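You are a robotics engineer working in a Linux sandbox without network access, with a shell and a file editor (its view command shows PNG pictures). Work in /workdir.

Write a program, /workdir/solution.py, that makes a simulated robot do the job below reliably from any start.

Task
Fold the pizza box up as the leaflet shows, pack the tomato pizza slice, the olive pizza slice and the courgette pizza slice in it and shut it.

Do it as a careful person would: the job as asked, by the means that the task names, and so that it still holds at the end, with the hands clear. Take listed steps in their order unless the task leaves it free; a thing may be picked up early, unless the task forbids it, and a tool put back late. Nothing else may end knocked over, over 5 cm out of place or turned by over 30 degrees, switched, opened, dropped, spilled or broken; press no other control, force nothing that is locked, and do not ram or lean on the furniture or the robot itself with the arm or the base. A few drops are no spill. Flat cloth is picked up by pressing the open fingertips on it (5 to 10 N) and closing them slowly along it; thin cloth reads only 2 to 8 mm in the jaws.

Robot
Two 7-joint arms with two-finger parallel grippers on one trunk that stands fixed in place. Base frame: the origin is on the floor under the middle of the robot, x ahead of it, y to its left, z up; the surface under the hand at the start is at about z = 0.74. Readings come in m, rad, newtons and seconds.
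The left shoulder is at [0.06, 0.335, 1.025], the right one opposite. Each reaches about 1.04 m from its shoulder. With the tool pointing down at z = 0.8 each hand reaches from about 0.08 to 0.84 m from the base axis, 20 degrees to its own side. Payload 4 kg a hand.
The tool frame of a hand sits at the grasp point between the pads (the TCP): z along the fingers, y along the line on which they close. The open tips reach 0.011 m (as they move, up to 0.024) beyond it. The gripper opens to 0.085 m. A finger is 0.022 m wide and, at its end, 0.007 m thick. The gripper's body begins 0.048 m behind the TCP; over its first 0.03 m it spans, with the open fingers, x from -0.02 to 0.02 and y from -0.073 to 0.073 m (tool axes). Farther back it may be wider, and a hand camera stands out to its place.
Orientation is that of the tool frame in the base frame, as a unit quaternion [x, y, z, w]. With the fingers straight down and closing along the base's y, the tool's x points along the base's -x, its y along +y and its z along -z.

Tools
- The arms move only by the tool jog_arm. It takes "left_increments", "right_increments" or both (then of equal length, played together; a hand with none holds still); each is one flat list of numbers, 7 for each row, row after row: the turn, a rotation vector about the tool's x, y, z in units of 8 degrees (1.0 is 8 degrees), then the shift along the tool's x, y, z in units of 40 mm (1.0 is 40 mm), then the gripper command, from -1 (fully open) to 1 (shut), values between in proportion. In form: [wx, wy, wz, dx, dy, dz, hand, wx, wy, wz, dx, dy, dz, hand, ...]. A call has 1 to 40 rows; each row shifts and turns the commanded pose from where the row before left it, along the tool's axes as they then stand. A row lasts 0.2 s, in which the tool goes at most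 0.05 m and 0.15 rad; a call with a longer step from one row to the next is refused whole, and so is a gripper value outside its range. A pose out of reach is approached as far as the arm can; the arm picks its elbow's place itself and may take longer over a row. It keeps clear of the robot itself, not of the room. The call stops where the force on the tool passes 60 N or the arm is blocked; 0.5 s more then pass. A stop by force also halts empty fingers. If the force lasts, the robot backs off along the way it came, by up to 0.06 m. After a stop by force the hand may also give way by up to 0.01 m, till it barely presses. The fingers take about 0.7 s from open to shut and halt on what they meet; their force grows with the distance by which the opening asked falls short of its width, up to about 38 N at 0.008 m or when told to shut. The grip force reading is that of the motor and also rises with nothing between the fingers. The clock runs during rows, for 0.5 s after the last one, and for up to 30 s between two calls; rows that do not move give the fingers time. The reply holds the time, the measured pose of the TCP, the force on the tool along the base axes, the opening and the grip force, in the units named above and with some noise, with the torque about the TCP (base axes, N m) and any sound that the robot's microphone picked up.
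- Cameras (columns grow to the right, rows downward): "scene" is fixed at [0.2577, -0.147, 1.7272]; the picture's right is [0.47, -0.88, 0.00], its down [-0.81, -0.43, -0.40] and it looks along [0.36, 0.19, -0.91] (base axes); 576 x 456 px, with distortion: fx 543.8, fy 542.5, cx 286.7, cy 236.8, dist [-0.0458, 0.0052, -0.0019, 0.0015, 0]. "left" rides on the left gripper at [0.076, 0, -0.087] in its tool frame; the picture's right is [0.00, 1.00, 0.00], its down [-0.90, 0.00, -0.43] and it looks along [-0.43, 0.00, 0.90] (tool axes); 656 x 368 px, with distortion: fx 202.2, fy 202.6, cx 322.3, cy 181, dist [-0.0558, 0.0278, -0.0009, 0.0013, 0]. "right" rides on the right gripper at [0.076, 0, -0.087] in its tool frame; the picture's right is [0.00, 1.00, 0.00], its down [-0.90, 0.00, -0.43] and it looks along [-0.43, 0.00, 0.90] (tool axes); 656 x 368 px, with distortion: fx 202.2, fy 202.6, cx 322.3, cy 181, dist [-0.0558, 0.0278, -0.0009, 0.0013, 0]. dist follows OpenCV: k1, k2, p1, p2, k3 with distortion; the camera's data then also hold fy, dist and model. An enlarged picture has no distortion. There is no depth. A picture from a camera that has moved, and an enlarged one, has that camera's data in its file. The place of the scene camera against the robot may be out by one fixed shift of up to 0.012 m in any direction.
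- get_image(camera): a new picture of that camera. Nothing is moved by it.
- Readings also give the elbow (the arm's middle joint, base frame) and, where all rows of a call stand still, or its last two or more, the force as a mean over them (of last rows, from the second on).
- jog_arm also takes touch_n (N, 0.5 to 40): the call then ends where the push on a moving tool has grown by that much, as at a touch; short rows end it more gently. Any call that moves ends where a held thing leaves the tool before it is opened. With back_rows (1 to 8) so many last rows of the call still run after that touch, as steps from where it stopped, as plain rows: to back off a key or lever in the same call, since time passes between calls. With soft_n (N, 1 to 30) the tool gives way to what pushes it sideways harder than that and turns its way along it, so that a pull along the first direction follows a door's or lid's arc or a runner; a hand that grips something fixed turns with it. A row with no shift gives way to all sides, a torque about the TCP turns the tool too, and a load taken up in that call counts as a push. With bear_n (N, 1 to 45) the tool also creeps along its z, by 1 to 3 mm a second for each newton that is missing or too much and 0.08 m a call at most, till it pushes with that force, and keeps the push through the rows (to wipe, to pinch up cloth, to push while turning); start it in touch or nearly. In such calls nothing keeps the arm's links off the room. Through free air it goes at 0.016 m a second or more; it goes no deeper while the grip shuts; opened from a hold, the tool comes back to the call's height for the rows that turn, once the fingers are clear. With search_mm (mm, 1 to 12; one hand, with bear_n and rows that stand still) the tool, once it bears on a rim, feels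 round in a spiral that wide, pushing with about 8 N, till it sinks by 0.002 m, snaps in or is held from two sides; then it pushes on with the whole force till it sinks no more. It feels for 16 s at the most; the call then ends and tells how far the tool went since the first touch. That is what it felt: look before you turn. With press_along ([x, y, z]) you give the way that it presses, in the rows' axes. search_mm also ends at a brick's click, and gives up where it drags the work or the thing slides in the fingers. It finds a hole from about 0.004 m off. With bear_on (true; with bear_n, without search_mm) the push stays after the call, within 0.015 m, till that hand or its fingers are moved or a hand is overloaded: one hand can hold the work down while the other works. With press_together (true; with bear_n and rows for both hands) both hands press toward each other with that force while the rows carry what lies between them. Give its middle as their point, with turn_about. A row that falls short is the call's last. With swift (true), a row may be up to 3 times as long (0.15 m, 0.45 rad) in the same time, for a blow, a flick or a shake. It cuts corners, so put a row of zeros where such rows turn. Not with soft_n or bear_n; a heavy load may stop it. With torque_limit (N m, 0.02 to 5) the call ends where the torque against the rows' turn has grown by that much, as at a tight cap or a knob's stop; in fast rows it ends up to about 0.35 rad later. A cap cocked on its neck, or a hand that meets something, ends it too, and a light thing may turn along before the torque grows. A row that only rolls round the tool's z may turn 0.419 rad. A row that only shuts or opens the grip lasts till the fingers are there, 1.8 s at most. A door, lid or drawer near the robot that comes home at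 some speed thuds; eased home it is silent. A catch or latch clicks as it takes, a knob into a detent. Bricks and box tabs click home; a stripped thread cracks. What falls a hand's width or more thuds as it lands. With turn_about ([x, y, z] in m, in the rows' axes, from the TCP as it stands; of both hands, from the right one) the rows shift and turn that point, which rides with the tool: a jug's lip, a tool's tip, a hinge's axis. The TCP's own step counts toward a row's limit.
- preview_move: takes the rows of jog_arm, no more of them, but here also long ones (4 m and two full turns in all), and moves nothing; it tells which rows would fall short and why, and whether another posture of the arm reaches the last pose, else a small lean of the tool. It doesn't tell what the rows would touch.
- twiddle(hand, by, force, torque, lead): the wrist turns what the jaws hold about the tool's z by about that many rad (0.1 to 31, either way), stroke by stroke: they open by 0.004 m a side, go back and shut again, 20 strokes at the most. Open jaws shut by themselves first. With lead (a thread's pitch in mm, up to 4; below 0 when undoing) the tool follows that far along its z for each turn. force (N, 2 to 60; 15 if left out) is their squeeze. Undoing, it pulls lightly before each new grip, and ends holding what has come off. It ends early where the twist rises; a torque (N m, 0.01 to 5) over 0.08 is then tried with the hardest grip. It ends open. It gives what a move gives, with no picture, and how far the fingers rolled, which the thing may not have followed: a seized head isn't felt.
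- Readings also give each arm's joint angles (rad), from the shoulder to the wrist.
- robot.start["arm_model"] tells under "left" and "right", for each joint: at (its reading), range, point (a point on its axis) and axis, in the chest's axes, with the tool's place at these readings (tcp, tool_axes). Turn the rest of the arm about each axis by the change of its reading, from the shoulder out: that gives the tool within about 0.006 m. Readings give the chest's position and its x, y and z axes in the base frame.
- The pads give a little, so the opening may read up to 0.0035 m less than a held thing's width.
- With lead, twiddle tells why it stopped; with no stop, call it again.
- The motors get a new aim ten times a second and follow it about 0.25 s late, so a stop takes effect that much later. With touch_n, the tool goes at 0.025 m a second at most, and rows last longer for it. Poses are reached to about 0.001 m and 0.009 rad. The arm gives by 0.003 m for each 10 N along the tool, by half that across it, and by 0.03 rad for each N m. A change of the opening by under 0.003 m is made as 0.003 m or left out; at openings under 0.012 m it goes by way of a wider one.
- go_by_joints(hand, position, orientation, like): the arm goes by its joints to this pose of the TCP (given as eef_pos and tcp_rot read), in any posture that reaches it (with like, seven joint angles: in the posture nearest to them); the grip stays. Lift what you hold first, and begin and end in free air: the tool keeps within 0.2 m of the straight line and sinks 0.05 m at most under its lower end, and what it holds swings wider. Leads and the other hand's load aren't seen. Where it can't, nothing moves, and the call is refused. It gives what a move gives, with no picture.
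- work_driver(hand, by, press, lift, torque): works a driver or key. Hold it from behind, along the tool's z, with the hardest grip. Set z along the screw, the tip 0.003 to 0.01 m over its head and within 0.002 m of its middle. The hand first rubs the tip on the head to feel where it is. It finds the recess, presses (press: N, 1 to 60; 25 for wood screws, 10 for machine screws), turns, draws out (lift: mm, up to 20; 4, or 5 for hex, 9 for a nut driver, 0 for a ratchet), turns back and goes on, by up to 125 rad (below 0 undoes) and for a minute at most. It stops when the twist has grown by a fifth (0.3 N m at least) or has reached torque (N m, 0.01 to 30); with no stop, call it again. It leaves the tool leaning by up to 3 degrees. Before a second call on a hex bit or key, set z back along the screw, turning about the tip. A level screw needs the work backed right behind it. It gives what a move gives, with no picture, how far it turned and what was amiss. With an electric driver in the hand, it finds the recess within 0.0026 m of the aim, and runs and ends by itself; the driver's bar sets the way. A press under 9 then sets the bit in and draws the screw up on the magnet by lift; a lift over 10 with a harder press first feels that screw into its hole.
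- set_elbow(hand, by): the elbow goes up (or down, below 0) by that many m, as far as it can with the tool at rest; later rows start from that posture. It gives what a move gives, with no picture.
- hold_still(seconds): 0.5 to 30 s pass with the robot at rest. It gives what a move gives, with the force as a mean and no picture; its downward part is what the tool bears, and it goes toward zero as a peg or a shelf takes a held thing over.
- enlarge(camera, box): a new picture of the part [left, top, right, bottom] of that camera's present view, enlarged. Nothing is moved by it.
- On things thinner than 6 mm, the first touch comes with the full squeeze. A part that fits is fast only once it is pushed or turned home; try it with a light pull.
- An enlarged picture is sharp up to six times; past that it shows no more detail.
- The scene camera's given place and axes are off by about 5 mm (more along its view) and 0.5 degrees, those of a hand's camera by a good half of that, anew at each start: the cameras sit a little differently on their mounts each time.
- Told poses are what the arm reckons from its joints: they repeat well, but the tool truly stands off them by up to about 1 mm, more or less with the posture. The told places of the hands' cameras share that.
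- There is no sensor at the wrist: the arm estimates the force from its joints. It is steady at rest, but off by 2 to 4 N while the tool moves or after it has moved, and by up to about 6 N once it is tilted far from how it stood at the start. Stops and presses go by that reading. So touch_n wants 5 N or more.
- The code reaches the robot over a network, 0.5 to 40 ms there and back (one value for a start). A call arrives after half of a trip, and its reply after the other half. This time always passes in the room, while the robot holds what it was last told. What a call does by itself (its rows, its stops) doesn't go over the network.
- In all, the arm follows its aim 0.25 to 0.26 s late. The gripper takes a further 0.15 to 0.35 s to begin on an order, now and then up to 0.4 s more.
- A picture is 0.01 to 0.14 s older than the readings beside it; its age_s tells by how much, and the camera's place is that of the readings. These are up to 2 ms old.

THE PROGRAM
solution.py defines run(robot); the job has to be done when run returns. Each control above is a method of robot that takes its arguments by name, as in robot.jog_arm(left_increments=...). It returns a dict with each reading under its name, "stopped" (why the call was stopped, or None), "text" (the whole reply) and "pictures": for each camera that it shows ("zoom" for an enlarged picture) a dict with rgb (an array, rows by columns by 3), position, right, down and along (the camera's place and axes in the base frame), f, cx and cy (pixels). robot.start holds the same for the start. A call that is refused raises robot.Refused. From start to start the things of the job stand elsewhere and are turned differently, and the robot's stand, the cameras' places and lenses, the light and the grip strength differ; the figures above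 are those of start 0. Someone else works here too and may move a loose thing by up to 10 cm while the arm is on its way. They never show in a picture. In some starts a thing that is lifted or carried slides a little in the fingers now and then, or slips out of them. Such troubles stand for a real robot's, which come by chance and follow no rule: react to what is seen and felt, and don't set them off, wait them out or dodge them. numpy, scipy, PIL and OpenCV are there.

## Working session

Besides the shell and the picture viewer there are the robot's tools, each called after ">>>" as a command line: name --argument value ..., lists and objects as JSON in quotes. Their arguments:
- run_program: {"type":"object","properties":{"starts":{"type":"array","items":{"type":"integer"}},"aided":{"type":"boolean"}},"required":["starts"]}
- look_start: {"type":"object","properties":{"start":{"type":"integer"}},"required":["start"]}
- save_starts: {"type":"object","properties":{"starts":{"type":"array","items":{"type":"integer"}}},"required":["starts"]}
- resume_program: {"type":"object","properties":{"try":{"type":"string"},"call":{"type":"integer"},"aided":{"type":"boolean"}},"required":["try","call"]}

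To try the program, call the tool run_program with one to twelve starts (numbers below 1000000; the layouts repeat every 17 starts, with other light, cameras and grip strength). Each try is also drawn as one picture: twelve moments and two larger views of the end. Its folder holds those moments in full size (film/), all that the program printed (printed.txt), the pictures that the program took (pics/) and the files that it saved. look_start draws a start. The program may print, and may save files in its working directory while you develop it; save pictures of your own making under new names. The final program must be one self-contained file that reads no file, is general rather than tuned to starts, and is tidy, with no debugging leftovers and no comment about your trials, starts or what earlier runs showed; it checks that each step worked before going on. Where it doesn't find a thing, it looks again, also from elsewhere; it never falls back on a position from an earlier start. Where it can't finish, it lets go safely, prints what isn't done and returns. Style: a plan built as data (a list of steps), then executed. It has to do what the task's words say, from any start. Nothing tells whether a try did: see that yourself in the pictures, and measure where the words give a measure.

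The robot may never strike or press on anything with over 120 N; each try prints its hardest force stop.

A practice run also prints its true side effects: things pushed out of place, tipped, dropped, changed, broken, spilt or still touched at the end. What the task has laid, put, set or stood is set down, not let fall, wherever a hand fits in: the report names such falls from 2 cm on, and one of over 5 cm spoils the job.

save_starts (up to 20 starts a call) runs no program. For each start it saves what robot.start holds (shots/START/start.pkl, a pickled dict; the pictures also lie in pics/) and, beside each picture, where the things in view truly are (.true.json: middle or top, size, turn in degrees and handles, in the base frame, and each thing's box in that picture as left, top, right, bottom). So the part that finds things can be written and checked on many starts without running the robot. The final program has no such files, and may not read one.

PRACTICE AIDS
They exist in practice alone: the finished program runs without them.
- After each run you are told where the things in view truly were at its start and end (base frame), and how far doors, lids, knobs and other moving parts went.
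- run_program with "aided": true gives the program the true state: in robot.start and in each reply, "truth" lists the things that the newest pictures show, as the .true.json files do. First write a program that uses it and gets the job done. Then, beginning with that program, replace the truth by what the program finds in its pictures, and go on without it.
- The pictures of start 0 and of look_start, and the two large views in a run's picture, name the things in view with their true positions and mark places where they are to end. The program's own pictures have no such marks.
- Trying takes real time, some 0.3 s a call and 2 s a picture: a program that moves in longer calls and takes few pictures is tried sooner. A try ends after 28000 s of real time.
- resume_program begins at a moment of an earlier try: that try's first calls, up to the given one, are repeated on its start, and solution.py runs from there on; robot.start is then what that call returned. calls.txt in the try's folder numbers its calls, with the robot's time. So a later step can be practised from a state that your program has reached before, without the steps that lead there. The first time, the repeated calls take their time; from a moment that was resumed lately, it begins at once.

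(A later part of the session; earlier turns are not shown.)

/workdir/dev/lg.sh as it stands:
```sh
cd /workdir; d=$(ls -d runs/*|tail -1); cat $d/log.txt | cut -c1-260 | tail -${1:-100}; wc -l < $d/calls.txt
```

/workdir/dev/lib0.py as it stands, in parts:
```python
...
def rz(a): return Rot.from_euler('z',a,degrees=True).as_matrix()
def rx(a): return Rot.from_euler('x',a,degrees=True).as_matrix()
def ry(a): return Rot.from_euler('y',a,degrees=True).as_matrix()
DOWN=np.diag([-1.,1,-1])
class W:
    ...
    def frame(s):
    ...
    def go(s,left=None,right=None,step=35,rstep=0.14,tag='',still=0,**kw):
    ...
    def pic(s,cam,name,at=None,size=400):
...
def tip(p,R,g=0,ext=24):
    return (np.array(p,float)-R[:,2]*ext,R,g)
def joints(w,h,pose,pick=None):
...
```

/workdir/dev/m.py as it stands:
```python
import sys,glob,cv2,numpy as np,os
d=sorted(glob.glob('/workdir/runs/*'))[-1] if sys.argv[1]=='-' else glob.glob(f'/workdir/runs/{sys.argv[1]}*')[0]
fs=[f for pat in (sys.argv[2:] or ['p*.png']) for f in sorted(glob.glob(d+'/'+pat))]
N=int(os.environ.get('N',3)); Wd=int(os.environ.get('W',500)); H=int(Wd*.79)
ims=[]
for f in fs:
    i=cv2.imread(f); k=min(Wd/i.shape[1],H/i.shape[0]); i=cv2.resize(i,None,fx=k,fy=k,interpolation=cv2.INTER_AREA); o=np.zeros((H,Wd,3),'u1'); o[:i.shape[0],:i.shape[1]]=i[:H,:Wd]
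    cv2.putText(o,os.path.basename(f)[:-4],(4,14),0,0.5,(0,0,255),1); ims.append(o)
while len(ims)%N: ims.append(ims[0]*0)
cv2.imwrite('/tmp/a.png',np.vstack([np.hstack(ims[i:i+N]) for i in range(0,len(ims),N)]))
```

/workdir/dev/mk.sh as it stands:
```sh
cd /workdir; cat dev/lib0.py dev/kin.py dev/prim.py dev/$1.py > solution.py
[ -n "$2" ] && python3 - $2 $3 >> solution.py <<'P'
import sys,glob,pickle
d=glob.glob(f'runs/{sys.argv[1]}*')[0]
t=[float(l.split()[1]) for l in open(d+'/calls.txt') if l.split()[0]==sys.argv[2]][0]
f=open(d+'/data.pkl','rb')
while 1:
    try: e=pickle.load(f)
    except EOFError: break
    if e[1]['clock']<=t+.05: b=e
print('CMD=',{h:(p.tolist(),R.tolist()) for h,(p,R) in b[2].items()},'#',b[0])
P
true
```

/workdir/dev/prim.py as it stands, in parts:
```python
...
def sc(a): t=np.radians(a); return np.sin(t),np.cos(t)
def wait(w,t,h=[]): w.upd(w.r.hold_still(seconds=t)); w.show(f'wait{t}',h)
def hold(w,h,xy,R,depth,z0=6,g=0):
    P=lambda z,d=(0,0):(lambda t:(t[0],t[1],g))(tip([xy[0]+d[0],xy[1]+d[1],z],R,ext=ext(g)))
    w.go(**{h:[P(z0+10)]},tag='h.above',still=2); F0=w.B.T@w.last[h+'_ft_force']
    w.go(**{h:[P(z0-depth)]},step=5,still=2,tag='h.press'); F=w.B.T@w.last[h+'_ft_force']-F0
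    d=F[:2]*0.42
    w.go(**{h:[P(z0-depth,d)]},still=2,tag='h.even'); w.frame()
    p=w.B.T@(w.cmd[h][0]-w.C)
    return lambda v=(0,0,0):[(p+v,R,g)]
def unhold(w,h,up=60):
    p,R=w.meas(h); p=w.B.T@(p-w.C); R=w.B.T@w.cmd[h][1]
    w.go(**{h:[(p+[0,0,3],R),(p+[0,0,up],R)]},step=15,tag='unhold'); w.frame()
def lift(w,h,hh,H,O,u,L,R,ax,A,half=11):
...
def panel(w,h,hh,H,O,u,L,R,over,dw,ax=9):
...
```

>>> resume_program --try "028_start11" --call 112 --aided true

```text
start 11: the program ran to its end; ended at 313 s after 14 calls; force stops 0; side effects: none; picture: runs/029_start11/film.png
truly, at the start (base frame, m): pizza box middle [0.589, 0.226, 0.741], turned 0.0 degrees; tomato pizza slice middle [0.524, -0.095, 0.762], turned -154.0 degrees; pizza box inside top [0.589, 0.227, 0.743], turned 0.0 degrees; olive pizza slice middle [0.555, -0.167, 0.762], turned -160.0 degrees; courgette pizza slice middle [0.585, -0.239, 0.762], turned -160.0 degrees; pizza board middle [0.555, -0.167, 0.746], turned -157.0 degrees; pizza box back wall middle [0.589, 0.333, 0.741], turned to -0.0 degrees (shut 90.0, open 0.0); pizza box left back ear middle [0.472, 0.332, 0.741], turned to 0.0 degrees (shut 90.0, open 0.0); pizza box left side middle [0.472, 0.225, 0.741], turned to 0.0 degrees (shut 90.0, open 0.0); pizza box lid middle [0.588, 0.435, 0.741], turned to 0.0 degrees (shut 90.0, open 0.0); pizza box left lid wing middle [0.482, 0.438, 0.741], turned to 0.0 degrees (shut 90.0, open 0.0); pizza box right back ear middle [0.706, 0.333, 0.741], turned to 0.0 degrees (shut 90.0, open 0.0); pizza box right side middle [0.706, 0.226, 0.741], turned to 0.0 degrees (shut 90.0, open 0.0); pizza box right lid wing middle [0.695, 0.439, 0.741], turned to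 0.0 degrees (shut 90.0, open 0.0); pizza box front wall middle [0.59, 0.118, 0.741], turned to -0.0 degrees (shut 90.0, open 0.0); pizza box left front ear middle [0.473, 0.118, 0.741], turned to -0.0 degrees (shut 90.0, open 0.0)
truly, at the end (base frame, m): pizza box middle [0.594, 0.209, 0.742], turned 9.0 degrees; tomato pizza slice middle [0.524, -0.095, 0.762], turned -154.0 degrees; pizza box inside top [0.594, 0.211, 0.743], turned 9.0 degrees; olive pizza slice middle [0.555, -0.167, 0.762], turned -160.0 degrees; courgette pizza slice middle [0.585, -0.239, 0.762], turned -160.0 degrees; pizza box wall top middle [0.606, 0.131, 0.792], turned to 93.3 degrees (shut 90.0, open 0.0); pizza box right front ear middle [0.668, 0.141, 0.767], turned to 89.6 degrees (shut 90.0, open 0.0); pizza box left front ear middle [0.545, 0.122, 0.767], turned to 89.6 degrees (shut 90.0, open 0.0); pizza box front wall middle [0.607, 0.128, 0.767], turned to 89.5 degrees (shut 90.0, open 0.0); pizza box inner wall middle [0.606, 0.135, 0.767], turned to 85.8 degrees (shut 90.0, open 0.0); pizza box right side middle [0.685, 0.223, 0.767], turned to 89.8 degrees (shut 90.0, open 0.0); pizza box left side middle [0.504, 0.195, 0.767], turned to 89.8 degrees (shut 90.0, open 0.0); pizza box right back ear middle [0.645, 0.297, 0.767], turned to 88.3 degrees (shut 90.0, open 0.0); pizza box left back ear middle [0.52, 0.279, 0.767], turned to 84.7 degrees (shut 90.0, open 0.0); box leaflet middle [0.877, 0.151, 0.873], turned -106.0 degrees; pizza box back wall middle [0.578, 0.315, 0.742], turned to -0.1 degrees (shut 90.0, open 0.0)
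truly, parts that move: pizza box back wall turns from 90 (shut) to 0 (open) degrees: -0 at the start, -1.1 to -0 on the way, -0.1 at the end; pizza box left back ear turns from 90 (shut) to 0 (open) degrees: 0 at the start, 0 to 84.7 on the way, 84.7 at the end; pizza box left side turns from 90 (shut) to 0 (open) degrees: 0 at the start, 0 to 89.8 on the way, 89.8 at the end; pizza box lid turns from 90 (shut) to 0 (open) degrees: 0 at the start, -0.2 to 0.2 on the way, 0.1 at the end; pizza box left lid wing turns from 90 (shut) to 0 (open) degrees: 0 at the start, 0 to 0.1 on the way, 0.1 at the end; pizza box right back ear turns from 90 (shut) to 0 (open) degrees: 0 at the start, 0 to 88.3 on the way, 88.3 at the end; pizza box right side turns from 90 (shut) to 0 (open) degrees: 0 at the start, 0 to 89.8 on the way, 89.8 at the end; pizza box right lid wing turns from 90 (shut) to 0 (open) degrees: 0 at the start, 0 to 0.1 on the way, 0.1 at the end
```

```bash
cd /workdir; sh dev/lg.sh
```

```text
clock: 291.4
left_eef_pos: [0.664, 0.1547, 0.817]
left_tcp_rot: [0.703, 0.694, -0.141, 0.059]
left_ft_force: [-5.8, 3.0, 40.0]
left_mean force: [-5.94, 3.03, 40.06]
left_ft_torque: [-0.74, 0.49, 0.21]
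left_opening: 0.0
left_finger_force: 10.7
left_joint angles: [0.15, 1.028, 0.038, 0.97, -0.349, 1.244, -1.557]
left_elbow: [0.4171, 0.281, 1.242]
right_eef_pos: [0.5647, 0.1285, 0.773]
right_tcp_rot: [-0.077, 0.988, 0.011, 0.13]
right_ft_force: [-2.5, 0.6, -1.2]
right_mean force: [-2.52, 0.84, -1.16]
right_ft_torque: [0.16, -0.24, -0.03]
right_opening: 0.0113
right_finger_force: 12.9
right_joint angles: [0.372, 1.337, -1.227, 1.133, -1.676, -1.299, -1.33]
right_elbow: [0.4438, -0.1909, 1.128]
right joints allow a turn about the tool's z of: [1.745, -4.363]
chest position: [-0.0009, -0.0, 1.0249]
chest axes: [[1.0, 0.0, 0.001], [0.0, 1.0, 0.0001], [-0.001, -0.0001, 1.0]]
293 dz8 l: e5.8,-3.9,21.9 r1.6 F-0.5,0.5,29.0 r: e-0.5,-0.2,0.4 F-2.8,0.8,0.3 o9.3/21.0  | fw=90.0 iw=107.9 lbe=84.7 ls=89.4 rbe=88.3 rfe=89.6 rs=88.4 wt=72.3 box=589,211,9.0,0
295 dz16 l: e5.8,-3.9,14.0 r1.4 F2.5,-1.0,18.4 r: e-0.5,-0.2,0.4 F-3.4,0.5,0.4 o9.3/20.7  | iw=107.7 rs=88.5 wt=72.5
296 dz24 l: e4.0,-1.3,5.8 r0.7 F3.8,-0.9,7.4 r: e-0.4,-0.3,0.4 F-3.9,0.3,0.4 o9.3/21.1  | 
299 dz32 l: e1.0,-0.4,-0.6 F1.7,-1.1,-0.8 r: e0.4,-1.0,0.4 F0.2,1.6,0.6 o9.3/20.8  | fw=89.9 iw=107.9 wt=72.3 box=590,210,9.0,0
300 dz24 l: e1.5,-0.7,4.9 F-0.4,0.6,7.4 r: e0.6,-1.0,0.4 F0.7,1.3,0.2 o9.3/20.8  | box=591,210,9.0,0
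302 dz16 l: e1.8,-0.9,12.6 r0.8 F-4.1,2.6,17.9 r: e0.8,-1.3,0.3 F2.5,0.6,0.3 o9.3/21.1  | iw=107.5 wt=72.7
303 dz8 l: e2.2,-1.1,20.6 r1.3 F-8.1,5.2,29.6 r: e1.1,-1.6,0.3 F2.9,0.0,0.2 o9.3/20.8  | bw=-0.6 fw=89.8 iw=106.7 wt=73.5
305 dz0 l: e2.9,-1.5,27.6 r1.7 F-10.5,6.6,39.1 r: e1.6,-1.9,0.3 F4.2,0.2,0.3 o9.3/21.3  heard=click, click | bw=-0.7 fw=89.6 iw=100.1 rs=88.8 wt=80.4 box=592,210,9.0,0
heard: click, click
308 open r: e2.1,-1.6,-0.2 F-0.3,1.6,-0.9 o15.7/0.0  | bw=-1.1 fw=89.5 iw=85.4 ls=89.8 rs=89.8 wt=95.0 box=593,209,9.0,1
310 open r: e2.1,-1.6,-0.3 F-0.4,1.9,-1.2 o40.3/0.1  | bw=0 wt=95.1 box=594,209,9.0,0
311 up r: e0.7,-0.7,0.9 F0.5,1.2,-1.3 o40.3/0.0  | 
313 unhold l: e0.6,0.0,-0.3 F0.2,0.5,-1.4  | iw=85.8 wt=93.3
126
```

```bash
cd /workdir
cat /tmp/l.py | head -30; python3 /tmp/l.py; cat > dev/e19.py <<'P'
def run(robot):
    w=W(robot); w.frame()
    w.go(left=[tip([40,100,200],w.B.T@w.cmd['left'][1])],right=[tip([-30,-78,160],w.B.T@w.cmd['right'][1])],tag='up')
    joints(w,'left',tip([-170,260,130],DOWN))
    RH=rz(-25)@rx(48)@rz(-90)@DOWN
    joints(w,'right',tip([35,215,110],RH))
    H=hold(w,'right',(35,215),RH,30,z0=11)
    w.pic('scene','b',[0,150,50],500)
    panel(w,'left','right',H,[-87,215,0],[-1,0,0],43.5,DOWN,160,[7])
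    unhold(w,'right',30)
    RH=rz(-35)@rx(45)@rz(-90)@DOWN
    w.go(right=[tip([-10,210,40],RH)])
    H=hold(w,'right',(-10,210),RH,30,z0=11)
    w.go(left=[tip([-120,330,200],DOWN),tip([150,330,200],DOWN)],tag='cross'); w.frame()
    R=ry(-10)@rz(180)@DOWN
    joints(w,'left',tip([150,230,130],R))
    panel(w,'left','right',H,[87,215,0],[1,0,0],43.5,R,160,[7])
    w.pic('scene','b',[0,150,50],500)
    R=rz(-90)@DOWN
    w.go(left=[tip([130,330,150],w.B.T@w.cmd['left'][1])])
    joints(w,'left',tip([-10,350,130],R))
    panel(w,'left','right',H,[-10,285.5,0],[0,1,0],44,R,168,[7])
    w.pic('scene','b',[0,150,50],500)
P
sh dev/mk.sh e19 029 126
```

```text
import json,glob,numpy as np,pickle
for s in range(17):
    f=sorted(glob.glob(f'shots/{s}/**/*.true.json',recursive=True))
    T={}
    for x in f:
        d=json.load(open(x))
        d=d if isinstance(d,list) else d.get('things',d)
        for t in d: T[t['name']]=t
    if s==0: print(f); [print(T[k]) for k in T if 'leaf' in k or 'board' in k or 'tomato' in k or k in('pizza box','pizza box lid','pizza box inside')]
    b=T['pizza box']; c=np.array(b['centre'][:2])*1000; a=np.radians(b['yaw']); B=np.array([[np.cos(a),-np.sin(a)],[np.sin(a),np.cos(a)]])
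    L=lambda p:np.linalg.norm(c+B@p-[60,335]); R=lambda p:np.linalg.norm(c+B@p-[60,-335])
    lf=T.get('box leaflet'); bd=T.get('pizza board')
    o=f"{s:2d} c={c.round()} yaw={b['yaw']:5.1f} | L: fs{L([143,0]):.0f} fw{L([130,225]):.0f} ffe{L([100,-110]):.0f} front{L([0,-190]):.0f} | R: base{R([0,0]):.0f} fs{R([143,0]):.0f} lid{R([0,200]):.0f} ffe{R([100,-110]):.0f}"
    for n,t in(('lf',lf),('bd',bd)):
        if t: o+=f" | {n} {(B.T@(np.array(t['centre'][:2])*1000-c)).round()} {t['yaw']-b['yaw']:.0f}"
    print(o)
['shots/0/pics/000_left.true.json', 'shots/0/pics/000_right.true.json', 'shots/0/pics/000_scene.true.json']
{'name': 'pizza box', 'centre': [0.581, 0.099, 0.741], 'size': [0.183, 0.163, 0.003], 'yaw': -11.0, 'tilt': 0, 'foot_top_z': [0.74, 0.743], 'box': [193, 191, 317, 305]}
{'name': 'tomato pizza slice', 'centre': [0.662, -0.339, 0.762], 'size': [0.1, 0.042, 0.02], 'yaw': -7.0, 'tilt': 0, 'foot_top_z': [0.752, 0.772]}
{'name': 'pizza box inside', 'top': [0.581, 0.101, 0.743], 'size': [0.156, 0.126], 'yaw': -11.0}
{'name': 'pizza board', 'centre': [0.676, -0.262, 0.746], 'size': [0.15, 0.24, 0.012], 'yaw': -10.0, 'tilt': 0, 'foot_top_z': [0.74, 0.752], 'box': [373, 225, 479, 325]}
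{'name': 'pizza box lid', 'centre': [0.621, 0.304, 0.741], 'moves': 'turns', 'axis': [0.98, -0.19, 0.0], 'pivot': [0.606, 0.229, 0.741], 'now': 0.0, 'shut_open': [90.0, 0.0], 'box': [124, 158, 234, 237]}
 0 c=[581.  99.] yaw=-11.0 | L: fs712 fw693 ffe700 front643 | R: base678 fs776 lid843 ffe672 | bd [ 162. -336.] 1
 1 c=[643. 270.] yaw=  4.0 | L: fs728 fw717 ffe711 front648 | R: base840 fs951 lid985 ffe854
 2 c=[499.  14.] yaw= -8.0 | L: fs673 fw610 ffe686 front655 | R: base561 fs667 lid719 ffe570 | bd [ 164. -306.] 135
 3 c=[494. 223.] yaw= 25.0 | L: fs566 fw480 ffe596 front588 | R: base707 fs837 lid818 ffe759
 4 c=[591. 157.] yaw= -9.0 | L: fs701 fw695 ffe683 front620 | R: base724 fs820 lid890 ffe714 | bd [  41. -371.] -44
 5 c=[617. 170.] yaw=-30.0 | L: fs721 fw783 ffe665 front567 | R: base752 fs807 lid944 ffe690 | bd [ 161. -299.] -142
 6 c=[602. 168.] yaw= 11.0 | L: fs697 fw632 ffe709 front678 | R: base739 fs864 lid862 ffe780
 7 c=[505. 241.] yaw= -1.0 | L: fs596 fw593 ffe581 front525 | R: base728 fs821 lid896 ffe714 | bd [  71. -393.] -123
 8 c=[538. 250.] yaw= -5.0 | L: fs628 fw640 ffe603 front537 | R: base755 fs844 lid928 ffe735 | bd [  88. -417.] 52
 9 c=[557. 192.] yaw=-17.0 | L: fs660 fw688 ffe625 front548 | R: base724 fs798 lid908 ffe684 | bd [  11. -386.] -14
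10 c=[489.  90.] yaw= -1.0 | L: fs623 fw563 ffe636 front609 | R: base604 fs711 lid760 ffe613 | lf [309.  15.] -90 | bd [  94. -414.] -84
11 c=[589. 226.] yaw=  0.0 | L: fs681 fw669 ffe666 front608 | R: base771 fs875 lid927 ffe774 | bd [ -34. -393.] -157
12 c=[636. 193.] yaw= 19.0 | L: fs718 fw636 ffe738 front714 | R: base781 fs914 lid880 ffe841
13 c=[511. 175.] yaw= 13.0 | L: fs604 fw534 ffe623 front602 | R: base681 fs802 lid813 ffe714 | bd [   2. -392.] 123
14 c=[599. 178.] yaw=  3.0 | L: fs698 fw661 ffe696 front649 | R: base744 fs858 lid887 ffe763 | bd [ -32. -279.] -99
15 c=[567. 169.] yaw= 19.0 | L: fs653 fw564 ffe680 front666 | R: base715 fs846 lid822 ffe770 | bd [-124. -351.] -21
16 c=[633. 184.] yaw=  6.0 | L: fs728 fw684 ffe728 front683 | R: base773 fs893 lid906 ffe803 | bd [  -6. -330.] -4
```

>>> resume_program --try "029_start11" --call 126 --aided true

```text
start 11: the program ran to its end; ended at 461 s after 52 calls; force stops 0; side effects: pizza box lid is still touched; picture: runs/030_start11/film.png
truly, at the start (base frame, m): pizza box middle [0.589, 0.226, 0.741], turned 0.0 degrees; tomato pizza slice middle [0.524, -0.095, 0.762], turned -154.0 degrees; pizza box inside top [0.589, 0.227, 0.743], turned 0.0 degrees; olive pizza slice middle [0.555, -0.167, 0.762], turned -160.0 degrees; courgette pizza slice middle [0.585, -0.239, 0.762], turned -160.0 degrees; pizza board middle [0.555, -0.167, 0.746], turned -157.0 degrees; pizza box back wall middle [0.589, 0.333, 0.741], turned to -0.0 degrees (shut 90.0, open 0.0); pizza box left back ear middle [0.472, 0.332, 0.741], turned to 0.0 degrees (shut 90.0, open 0.0); pizza box left side middle [0.472, 0.225, 0.741], turned to 0.0 degrees (shut 90.0, open 0.0); pizza box lid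 middle [0.588, 0.435, 0.741], turned to 0.0 degrees (shut 90.0, open 0.0); pizza box left lid wing middle [0.482, 0.438, 0.741], turned to 0.0 degrees (shut 90.0, open 0.0); pizza box right back ear middle [0.706, 0.333, 0.741], turned to 0.0 degrees (shut 90.0, open 0.0); pizza box right side middle [0.706, 0.226, 0.741], turned to 0.0 degrees (shut 90.0, open 0.0); pizza box right lid wing middle [0.695, 0.439, 0.741], turned to 0.0 degrees (shut 90.0, open 0.0); pizza box front wall middle [0.59, 0.118, 0.741], turned to -0.0 degrees (shut 90.0, open 0.0); pizza box left front ear middle [0.473, 0.118, 0.741], turned to -0.0 degrees (shut 90.0, open 0.0)
truly, at the end (base frame, m): pizza box middle [0.606, 0.218, 0.742], turned 8.0 degrees; pizza box inside top [0.606, 0.22, 0.743], turned 8.0 degrees; olive pizza slice middle [0.555, -0.167, 0.762], turned -160.0 degrees; courgette pizza slice middle [0.585, -0.239, 0.762], turned -160.0 degrees; pizza box lid middle [0.576, 0.425, 0.741], turned to 0.0 degrees (shut 90.0, open 0.0); pizza box left lid wing middle [0.49, 0.416, 0.761], turned to 90.0 degrees (shut 90.0, open 0.0); pizza box lid flap middle [0.566, 0.497, 0.762], turned to 98.6 degrees (shut 90.0, open 0.0); pizza box back wall middle [0.591, 0.324, 0.741], turned to -0.0 degrees (shut 90.0, open 0.0); pizza box right lid wing middle [0.661, 0.441, 0.761], turned to 93.5 degrees (shut 90.0, open 0.0); pizza box left back ear middle [0.532, 0.289, 0.767], turned to 84.6 degrees (shut 90.0, open 0.0); pizza box right back ear middle [0.657, 0.305, 0.767], turned to 88.3 degrees (shut 90.0, open 0.0); pizza box left side middle [0.516, 0.205, 0.767], turned to 89.8 degrees (shut 90.0, open 0.0); pizza box right side middle [0.697, 0.231, 0.767],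 turned to 89.8 degrees (shut 90.0, open 0.0); pizza box inner wall middle [0.617, 0.144, 0.767], turned to 85.9 degrees (shut 90.0, open 0.0); pizza box wall top middle [0.617, 0.14, 0.792], turned to 93.3 degrees (shut 90.0, open 0.0); pizza box left front ear middle [0.556, 0.131, 0.767], turned to 89.6 degrees (shut 90.0, open 0.0)
truly, parts that move: pizza box back wall turns from 90 (shut) to 0 (open) degrees: -0 at the start, -1.1 to -0 on the way, -0 at the end; pizza box left back ear turns from 90 (shut) to 0 (open) degrees: 0 at the start, 0 to 84.7 on the way, 84.6 at the end; pizza box left side turns from 90 (shut) to 0 (open) degrees: 0 at the start, 0 to 89.8 on the way, 89.8 at the end; pizza box lid turns from 90 (shut) to 0 (open) degrees: 0 at the start, -0.2 to 0.2 on the way, 0 at the end; pizza box left lid wing turns from 90 (shut) to 0 (open) degrees: 0 at the start, 0 to 152.1 on the way, 90 at the end; pizza box right back ear turns from 90 (shut) to 0 (open) degrees: 0 at the start, 0 to 88.3 on the way, 88.3 at the end; pizza box right side turns from 90 (shut) to 0 (open) degrees: 0 at the start, 0 to 89.8 on the way, 89.8 at the end; pizza box right lid wing turns from 90 (shut) to 0 (open) degrees: 0 at the start, 0 to 157.8 on the way, 93.5 at the end
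```

```bash
cd /workdir; sh dev/lg.sh; N=3 W=500 python3 dev/m.py -
```

```text
315 up l: e0.3,-0.6,-0.3 F0.7,-0.0,-1.2 r: e0.8,-1.1,0.1 F1.3,0.4,0.4  | fw=89.5 iw=85.8 lbe=84.7 lfe=89.6 ls=89.8 rbe=88.3 rfe=89.6 rs=89.8 wt=93.3 box=594,209,9.0,0
324 joints l: e0.0,-0.0,0.0 F1.1,0.5,-1.3  | 
331 joints r: e0.8,0.3,-0.2 F0.3,1.0,-1.6  | 
334 h.above r: e-0.4,0.6,0.9 F-0.5,1.2,-1.2  | 
336 h.press r: e4.0,3.6,28.7 r1.8 F-6.8,-3.7,22.9  | box=598,213,9.0,0
337 h.even r: e6.6,5.6,28.6 r2.3 F-2.3,1.3,20.4  | lbe=84.6
339 p.above l: e0.4,-0.8,-0.2 F0.9,-0.1,-0.3  | 
340 p.down l: e0.4,-0.5,2.1 F0.6,0.1,4.2  | 
342 p.in l: e-9.1,-0.4,2.3 r1.2 F-19.4,0.1,12.4 r: e12.6,4.0,28.9 r3.0 F8.7,4.1,17.4  | iw=85.9 box=596,212,9.0,0
344 p.lift l: e-7.7,-0.5,-3.0 r1.3 F-13.6,-0.6,-2.5 r: e13.3,3.3,28.7 r3.1 F8.9,5.0,16.3  | llw=12.4 box=597,211,8.0,0
347 p.lift l: e-6.7,-0.0,1.3 r1.1 F-14.6,0.1,6.2 r: e12.2,2.9,29.0 r2.7 F4.3,2.4,16.4  | llw=40.2 box=598,211,8.0,0
350 p.rel l: e0.8,-0.0,0.3 F1.0,0.0,0.1 r: e7.3,2.8,29.0 r2.1 F-3.1,-1.5,19.3  | llw=16.4 box=599,211,8.0,0
352 p.80 l: e-1.3,-0.3,0.7 F-4.4,-0.3,1.3  | llw=73.3 box=602,212,8.0,0
355 over160 l: e1.7,-0.6,2.7 F0.4,0.5,4.5  | llw=151.6
362 wait7  | llw=152.1
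365 back l: e0.5,-0.0,0.4 F0.4,0.7,-0.1  | llw=90.1
366 p.up l: e0.5,-0.7,0.2 F0.4,0.4,-0.1  | 
368 unhold r: e-0.7,0.0,0.0 F0.6,3.3,-2.6  | box=601,211,8.0,0
370  r: e0.2,-0.6,-0.5 F0.0,1.6,-1.8  | 
372 h.above r: e0.2,-0.4,0.2 F0.6,1.1,-2.2  | 
374 h.press r: e3.7,3.7,28.7 r2.0 F-5.9,-3.9,20.8  | llw=90.0 box=604,216,8.0,0
375 h.even r: e6.3,5.7,28.6 r2.3 F-0.8,0.3,20.1  | 
379 cross l: e1.0,0.4,1.1 F0.0,0.8,-0.6  | 
396 joints l: e-0.0,0.5,0.2 F0.5,-0.6,0.3  | 
398 p.above l: e0.5,-0.3,-0.5 F0.7,0.3,1.1  | 
399 p.down l: e0.3,0.0,4.0 F-1.9,0.1,4.2  | 
400 p.in l: e9.6,0.0,5.0 r1.9 F18.9,-0.7,-0.1 r: e0.0,7.1,28.6 r2.0 F-11.4,-4.0,21.0  | rlw=0.9 box=606,217,8.0,0
403 p.lift l: e8.7,-0.1,4.5 r1.7 F15.8,0.6,0.3 r: e0.6,7.1,28.6 r2.0 F-11.5,-4.0,20.9  | rlw=20.9
406 p.lift l: e7.1,0.1,7.9 r1.5 F11.3,1.1,5.1 r: e3.1,7.1,28.6 r2.2 F-7.3,-1.7,19.4  | rlw=50.4
409 p.rel l: e0.0,-0.1,-0.0 F0.6,-0.4,0.6 r: e8.5,7.1,28.5 r2.5 F2.9,3.0,17.7  | rlw=21.2
411 p.80 l: e1.9,0.1,2.4 F3.7,-0.1,1.1  | rlw=86.9
414 over160 l: e2.6,0.0,2.9 F3.3,-0.7,1.9  | rlw=156.7
421 wait7  | rlw=157.8
424 back l: e-0.0,-0.3,-0.6 F0.5,-0.3,0.1  | rlw=93.6
425 p.up l: e0.8,0.2,0.2 F0.2,0.6,-1.1  | 
427  l: e0.6,-0.8,-0.7 F0.4,0.4,-0.3  | 
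432 joints l: e-0.3,-0.2,0.0 F0.3,-0.5,-0.4  | 
434 p.above l: e-0.0,-0.4,-0.1 F1.5,0.3,0.4  | rlw=93.5
434 p.down l: e0.3,-0.2,1.7 F0.7,-1.1,2.2  | 
436 p.in l: e0.2,8.7,1.9 r1.0 F2.4,11.4,2.1 r: e8.0,0.3,28.6 r1.7 F-5.8,-6.7,23.6  | box=606,219,8.0,0
439 p.lift l: e0.3,8.5,-0.2 r1.1 F3.1,11.6,-2.6 r: e8.1,1.1,28.6 r1.8 F-5.9,-5.8,23.6  | lf=17.7
442 p.lift l: e0.1,8.4,3.4 r1.0 F-0.7,9.4,4.8 r: e8.0,3.7,28.6 r2.1 F-3.8,-2.5,21.4  | lf=46.7
444 p.rel l: e-0.2,0.3,0.0 F1.0,0.7,0.4 r: e7.6,8.4,28.6 r2.6 F1.6,5.3,17.9  | lf=20.6
447 p.80 l: e0.3,1.8,0.7 F0.3,2.8,0.2  | lf=81.2 box=606,218,8.0,0
450 over168 l: e0.2,-0.1,0.9 F-0.8,1.8,2.8  | lf=165.6
457 wait7  | 
460 back l: e-0.0,-0.2,-0.6 F0.4,0.0,0.4  | lf=98.6
461 p.up l: e-0.4,0.3,-0.2 F1.2,-0.5,-0.9  | 
178
```

View /tmp/a.png

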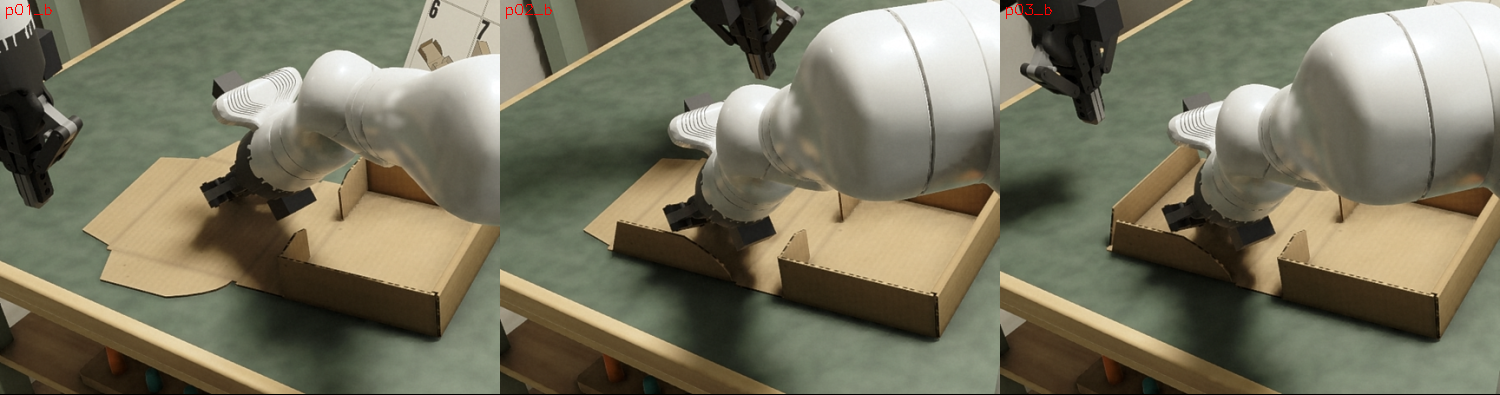

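```bash
cd /workdir
cat > dev/e20.py <<'P'
def run(robot):
    w=W(robot); w.frame()
    unhold(w,'right',120)
    RH=rz(-15)@rx(32)@rz(-90)@DOWN
    w.go(right=[tip([0,25,130],RH)])
    H=hold(w,'right',(0,25),RH,16,z0=9)
    R=rz(-90)@DOWN
    T=lift(w,'left','right',H,[0,81.5,0],[0,1,0],205.5,R,5,list(range(1,8))+list(range(8,31,2)))
    def P(a,ch): s,c=sc(a); return T(ch*c,max(3,ch*s-16))
    w.go(left=[P(*a) for a in [(8,203),(12,202),(20,201),(30,200),(40,199),(50,198)]],step=10,tag='b50',still=2)
    w.go(left=[P(*a) for a in [(60,197),(70,197),(80,197),(90,197),(100,197)]],step=12,tag='b100',still=2)
    wait(w,7)
    w.pic('scene','b',[0,60,100],500)
    w.go(left=[P(*a) for a in [(90,197),(80,197),(70,200),(60,210),(55,230)]],step=12,tag='rel',still=2)
    w.pic('scene','b',[0,60,100],500)
    w.go(left=[P(*a) for a in [(60,200),(70,197),(80,197),(90,197)]],step=12,tag='b90',still=2)
    def Q(l,r,d=0): s,c=sc(l); return tip([0,81.5-r*s+(1.5-d)*c+11,52.6+r*c+(1.5-d)*s],R)
    w.go(left=[Q(l,125) for l in (10,20,30,35)],step=12,tag='l35',still=2)
    unhold(w,'right',15)
    w.go(right=[tip([-10,-100,110],RH),tip([-10,-200,110],RH)],tag='out')
    for L in ((45,55),(60,65),(70,),(75,),(80,),(85,),(90,)):
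        w.go(left=[Q(l,125) for l in L],step=8,tag=f'l{L[-1]}',still=2)
        if L[-1] in(65,75): w.pic('scene','b',[0,0,50],350)
    for d in (3,7,12): w.go(left=[Q(90,125,d)],step=4,tag=f'd{d}',still=2)
    w.pic('scene','b',[0,0,50],350)
    wait(w,7)
    w.go(left=[Q(90,125,-10)],step=4,tag='up',still=2)
    w.go(left=[Q(90,125,-120)],step=8,tag='up',still=2)
    w.pic('scene','b',[0,0,50],350)
P
sh dev/mk.sh e20 030 178
```

```text
(no output)
```

>>> resume_program --try "030_start11" --call 178 --aided true

```text
start 11: the program ran to its end; ended at 539 s after 39 calls; force stops 0; side effects: none; picture: runs/031_start11/film.png
truly, at the start (base frame, m): pizza box middle [0.589, 0.226, 0.741], turned 0.0 degrees; tomato pizza slice middle [0.524, -0.095, 0.762], turned -154.0 degrees; pizza box inside top [0.589, 0.227, 0.743], turned 0.0 degrees; olive pizza slice middle [0.555, -0.167, 0.762], turned -160.0 degrees; courgette pizza slice middle [0.585, -0.239, 0.762], turned -160.0 degrees; pizza board middle [0.555, -0.167, 0.746], turned -157.0 degrees; pizza box back wall middle [0.589, 0.333, 0.741], turned to -0.0 degrees (shut 90.0, open 0.0); pizza box left back ear middle [0.472, 0.332, 0.741], turned to 0.0 degrees (shut 90.0, open 0.0); pizza box left side middle [0.472, 0.225, 0.741], turned to 0.0 degrees (shut 90.0, open 0.0); pizza box lid middle [0.588, 0.435, 0.741], turned to 0.0 degrees (shut 90.0, open 0.0); pizza box left lid wing middle [0.482, 0.438, 0.741], turned to 0.0 degrees (shut 90.0, open 0.0); pizza box right back ear middle [0.706, 0.333, 0.741], turned to 0.0 degrees (shut 90.0, open 0.0); pizza box right side middle [0.706, 0.226, 0.741], turned to 0.0 degrees (shut 90.0, open 0.0); pizza box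 right lid wing middle [0.695, 0.439, 0.741], turned to 0.0 degrees (shut 90.0, open 0.0); pizza box front wall middle [0.59, 0.118, 0.741], turned to -0.0 degrees (shut 90.0, open 0.0); pizza box left front ear middle [0.473, 0.118, 0.741], turned to -0.0 degrees (shut 90.0, open 0.0)
truly, at the end (base frame, m): pizza box middle [0.602, 0.192, 0.741], turned 9.0 degrees; tomato pizza slice middle [0.524, -0.095, 0.762], turned -154.0 degrees; pizza box inside top [0.601, 0.194, 0.743], turned 9.0 degrees; olive pizza slice middle [0.555, -0.167, 0.762], turned -160.0 degrees; courgette pizza slice middle [0.585, -0.239, 0.762], turned -160.0 degrees; pizza box wall top middle [0.614, 0.115, 0.792], turned to 93.3 degrees (shut 90.0, open 0.0); pizza box front wall middle [0.615, 0.112, 0.767], turned to 89.5 degrees (shut 90.0, open 0.0); pizza box inner wall middle [0.614, 0.119, 0.767], turned to 85.9 degrees (shut 90.0, open 0.0); pizza box left front ear middle [0.553, 0.105, 0.767], turned to 89.6 degrees (shut 90.0, open 0.0); pizza box right front ear middle [0.676, 0.125, 0.767], turned to 89.6 degrees (shut 90.0, open 0.0); pizza box right side middle [0.692, 0.207, 0.767], turned to 89.8 degrees (shut 90.0, open 0.0); pizza box left side middle [0.511, 0.178, 0.767], turned to 89.8 degrees (shut 90.0, open 0.0); pizza box right back ear middle [0.651, 0.281, 0.767], turned to 88.2 degrees (shut 90.0, open 0.0); pizza box left back ear middle [0.526, 0.262, 0.767], turned to 84.6 degrees (shut 90.0, open 0.0); pizza board middle [0.555, -0.167, 0.746], turned -157.0 degrees; pizza box back wall middle [0.584, 0.298, 0.741], turned to 0.0 degrees (shut 90.0, open 0.0)
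truly, parts that move: pizza box back wall turns from 90 (shut) to 0 (open) degrees: -0 at the start, -0.1 to -0 on the way, 0 at the end; pizza box left back ear turns from 90 (shut) to 0 (open) degrees: 0 at the start, 0 to 84.7 on the way, 84.6 at the end; pizza box left side turns from 90 (shut) to 0 (open) degrees: 0 at the start, 0 to 89.8 on the way, 89.8 at the end; pizza box lid turns from 90 (shut) to 0 (open) degrees: 0 at the start, 0 to 0.1 on the way, -0 at the end; pizza box left lid wing turns from 90 (shut) to 0 (open) degrees: 0 at the start, 0 to 0.1 on the way, 0.1 at the end; pizza box right back ear turns from 90 (shut) to 0 (open) degrees: 0 at the start, 0 to 88.3 on the way, 88.2 at the end; pizza box right side turns from 90 (shut) to 0 (open) degrees: 0 at the start, 0 to 89.8 on the way, 89.8 at the end; pizza box right lid wing turns from 90 (shut) to 0 (open) degrees: 0 at the start, 0 to 0.7 on the way, 0.7 at the end
```

```bash
cd /workdir; sh dev/lg.sh; N=3 W=500 python3 dev/m.py -
```

```text
459 unhold r: e8.5,0.0,27.6 r2.7 F-0.7,2.7,0.5  stops so far=1 | iw=85.9 lbe=84.6 ls=89.8 lf=0.8 rbe=88.2 rlw=0.7 rs=89.8 wt=93.3 box=598,203,9.0,0
461  r: e6.3,1.3,20.4 r2.9 F0.5,2.2,-0.2  stops so far=1 | fw=89.5 lfe=89.6 rfe=89.6
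464 h.above r: e10.9,3.9,21.9 r2.9 F1.6,2.6,-0.4  stops so far=1 | 
466 h.press r: e11.6,4.4,21.9 r2.9 F-0.7,1.1,-1.3  stops so far=1 | 
467 h.even r: e11.9,4.6,22.1 r2.9 F-0.1,0.7,-1.1  stops so far=1 | 
469 p.above l: e0.1,-0.5,-0.4 F0.3,0.0,-0.3  stops so far=1 | 
470 p.down l: e0.1,-0.6,4.6 F-0.8,-0.4,7.6  stops so far=1 | lf=0
471 p.in l: e1.4,2.3,4.5 F0.8,2.5,5.4 r: e11.7,4.6,21.6 r2.9 F0.1,2.8,-1.5  stops so far=1 | box=600,195,9.0,0
474 p.lift l: e-0.5,-0.0,0.1 F0.2,0.7,-0.4 r: e11.8,4.8,21.5 r2.9 F0.1,2.6,-1.5  stops so far=1 | box=600,194,9.0,0
477 p.lift l: e-0.0,-0.5,0.0 F0.9,0.3,-0.9 r: e11.9,5.3,21.5 r2.9 F-0.0,2.7,-1.6  stops so far=1 | 
482 p.rel l: e-0.4,-0.3,-0.2 F0.2,-0.6,0.1 r: e11.4,5.2,21.4 r2.9 F0.2,1.3,-0.9  stops so far=1 | 
486 b50 l: e0.1,-0.1,0.1 F0.2,-0.7,-0.7  stops so far=1 | 
490 b100 l: e-0.2,-0.2,-0.2 F0.7,0.8,-0.6  stops so far=1 | 
498 wait7  stops so far=1 | 
502 rel l: e-0.6,-0.2,0.3 F0.0,-0.5,-0.4  stops so far=1 | 
505 b90 l: e-0.5,-0.7,-0.3 F1.1,-0.2,0.0  stops so far=1 | 
508 l35 l: e4.1,11.0,6.8 r1.2 F1.0,14.9,10.4  stops so far=1 | box=601,193,9.0,0
509 unhold r: e13.7,-4.2,16.6 r4.0 F2.0,-5.6,-6.2  stops so far=1 | box=602,192,9.0,0
512 out r: e4.4,2.2,13.2 r2.9 F0.6,0.3,0.2  stops so far=1 | 
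514 l55 l: e0.1,-0.1,-0.1 F0.4,0.0,-0.3  stops so far=1 | 
516 l65 l: e0.1,0.3,0.1 F0.9,-0.2,0.8  stops so far=1 | 
517 l70 l: e0.1,-0.5,-0.2 F0.3,0.4,-1.4  stops so far=1 | 
518 l75 l: e0.0,-0.0,-0.1 F0.4,0.2,0.0  stops so far=1 | 
519 l80 l: e0.0,0.2,0.0 F0.5,0.1,-0.3  stops so far=1 | 
521 l85 l: e0.1,0.1,0.2 F-0.1,-0.7,0.1  stops so far=1 | 
522 l90 l: e0.5,-0.3,-0.1 F0.7,-0.6,-0.6  stops so far=1 | 
523 d3 l: e0.4,-0.5,-0.1 F0.4,-0.3,-0.3  stops so far=1 | 
524 d7 l: e0.7,-0.4,-0.1 F0.9,-0.8,-0.3  stops so far=1 | 
526 d12 l: e-0.2,-0.2,0.3 F1.0,0.2,-0.9  stops so far=1 | 
533 wait7  stops so far=1 | 
535 up l: e0.1,0.3,0.2 F1.1,-0.9,-1.9  stops so far=1 | 
539 up l: e-0.0,0.3,1.1 F1.0,0.4,-1.2  stops so far=1 | 
217
```

View /tmp/a.png

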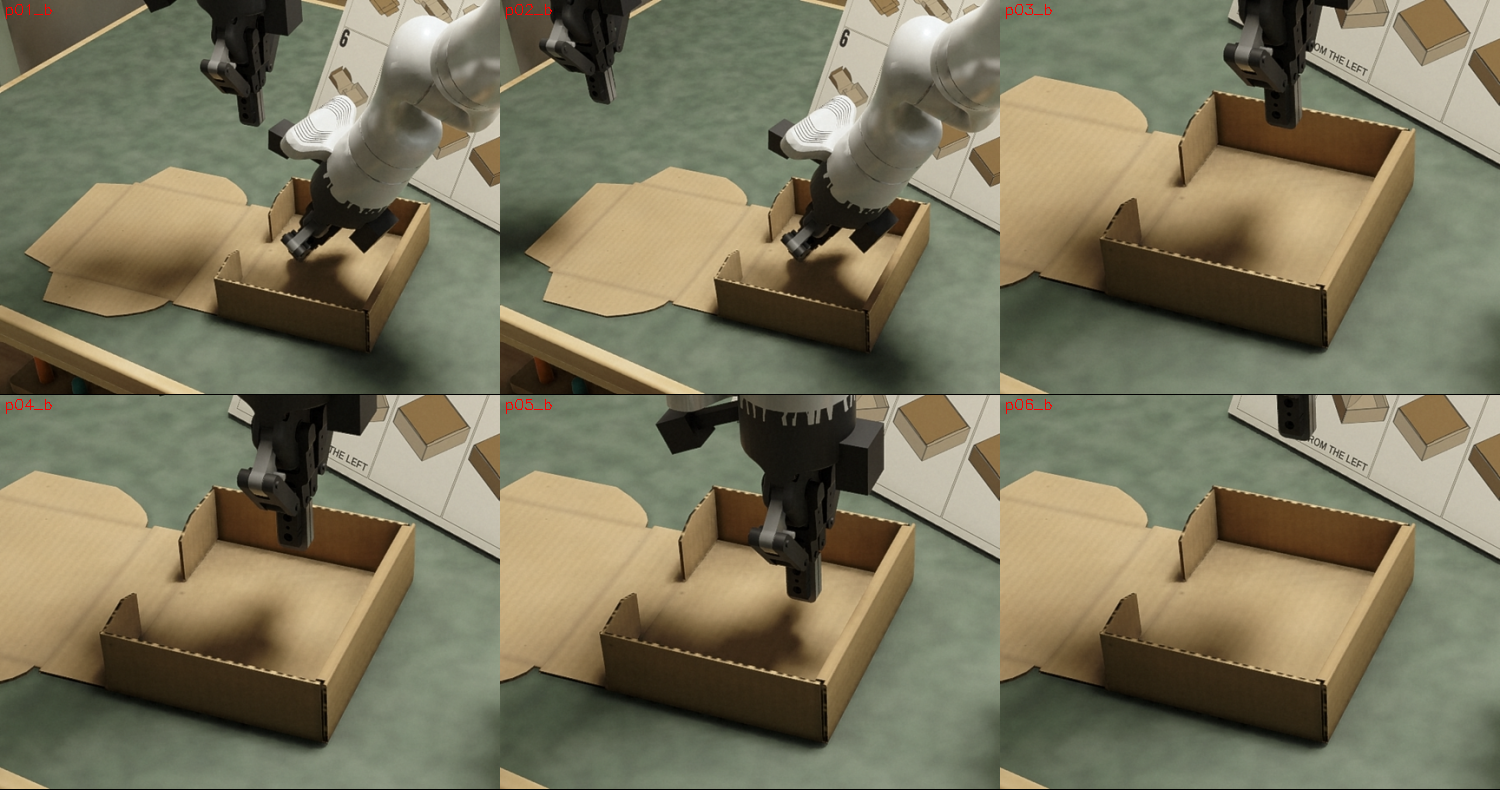

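```bash
cd /workdir; diff <(cut -d' ' -f1- runs/030*/calls.txt) runs/031*/calls.txt | head -40; cat runs/031*/printed.txt | head; sed -n 120,140p runs/030*/calls.txt
```

```text
129c129
< 129 331.4 s go_by_joints
---
> 129 332.2 s go_by_joints
137,178c137,217
< 137 341.6 s jog_arm
< 138 344.5 s jog_arm
< 139 347.4 s jog_arm
< 140 349.9 s jog_arm
< 141 352.4 s jog_arm
< 142 354.9 s jog_arm
< 143 362.4 s hold_still
< 144 365.4 s jog_arm
< 145 366.4 s jog_arm
< 146 368.1 s jog_arm
< 147 369.7 s jog_arm
< 148 371.6 s jog_arm
< 149 374.1 s jog_arm
< 150 375.2 s jog_arm
< 151 379.4 s jog_arm
< 152 396.2 s go_by_joints
< 153 397.7 s jog_arm
< 154 398.8 s jog_arm
< 155 400.5 s jog_arm
< 156 403.4 s jog_arm
< 157 406.3 s jog_arm
< 158 408.9 s jog_arm
< 159 411.4 s jog_arm
< 160 413.9 s jog_arm
< 161 421.4 s hold_still
< 162 424.3 s jog_arm
< 163 425.4 s jog_arm
< 164 425.4 s enlarge
< 165 427.4 s jog_arm
< 166 432.0 s go_by_joints
< 167 433.5 s jog_arm
< 168 434.4 s jog_arm
< 169 436.1 s jog_arm
< 170 439.1 s jog_arm
< 171 442.0 s jog_arm
120 304.6 s jog_arm
121 307.7 s jog_arm
122 309.8 s jog_arm
123 311.3 s jog_arm
124 313.0 s jog_arm
125 313.0 s get_image
126 313.0 s enlarge
127 314.8 s jog_arm
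128 324.1 s go_by_joints
129 331.4 s go_by_joints
130 333.7 s jog_arm
131 336.2 s jog_arm
132 337.3 s jog_arm
133 337.3 s get_image
134 337.3 s enlarge
135 339.0 s jog_arm
136 339.9 s jog_arm
137 341.6 s jog_arm
138 344.5 s jog_arm
139 347.4 s jog_arm
140 349.9 s jog_arm
```

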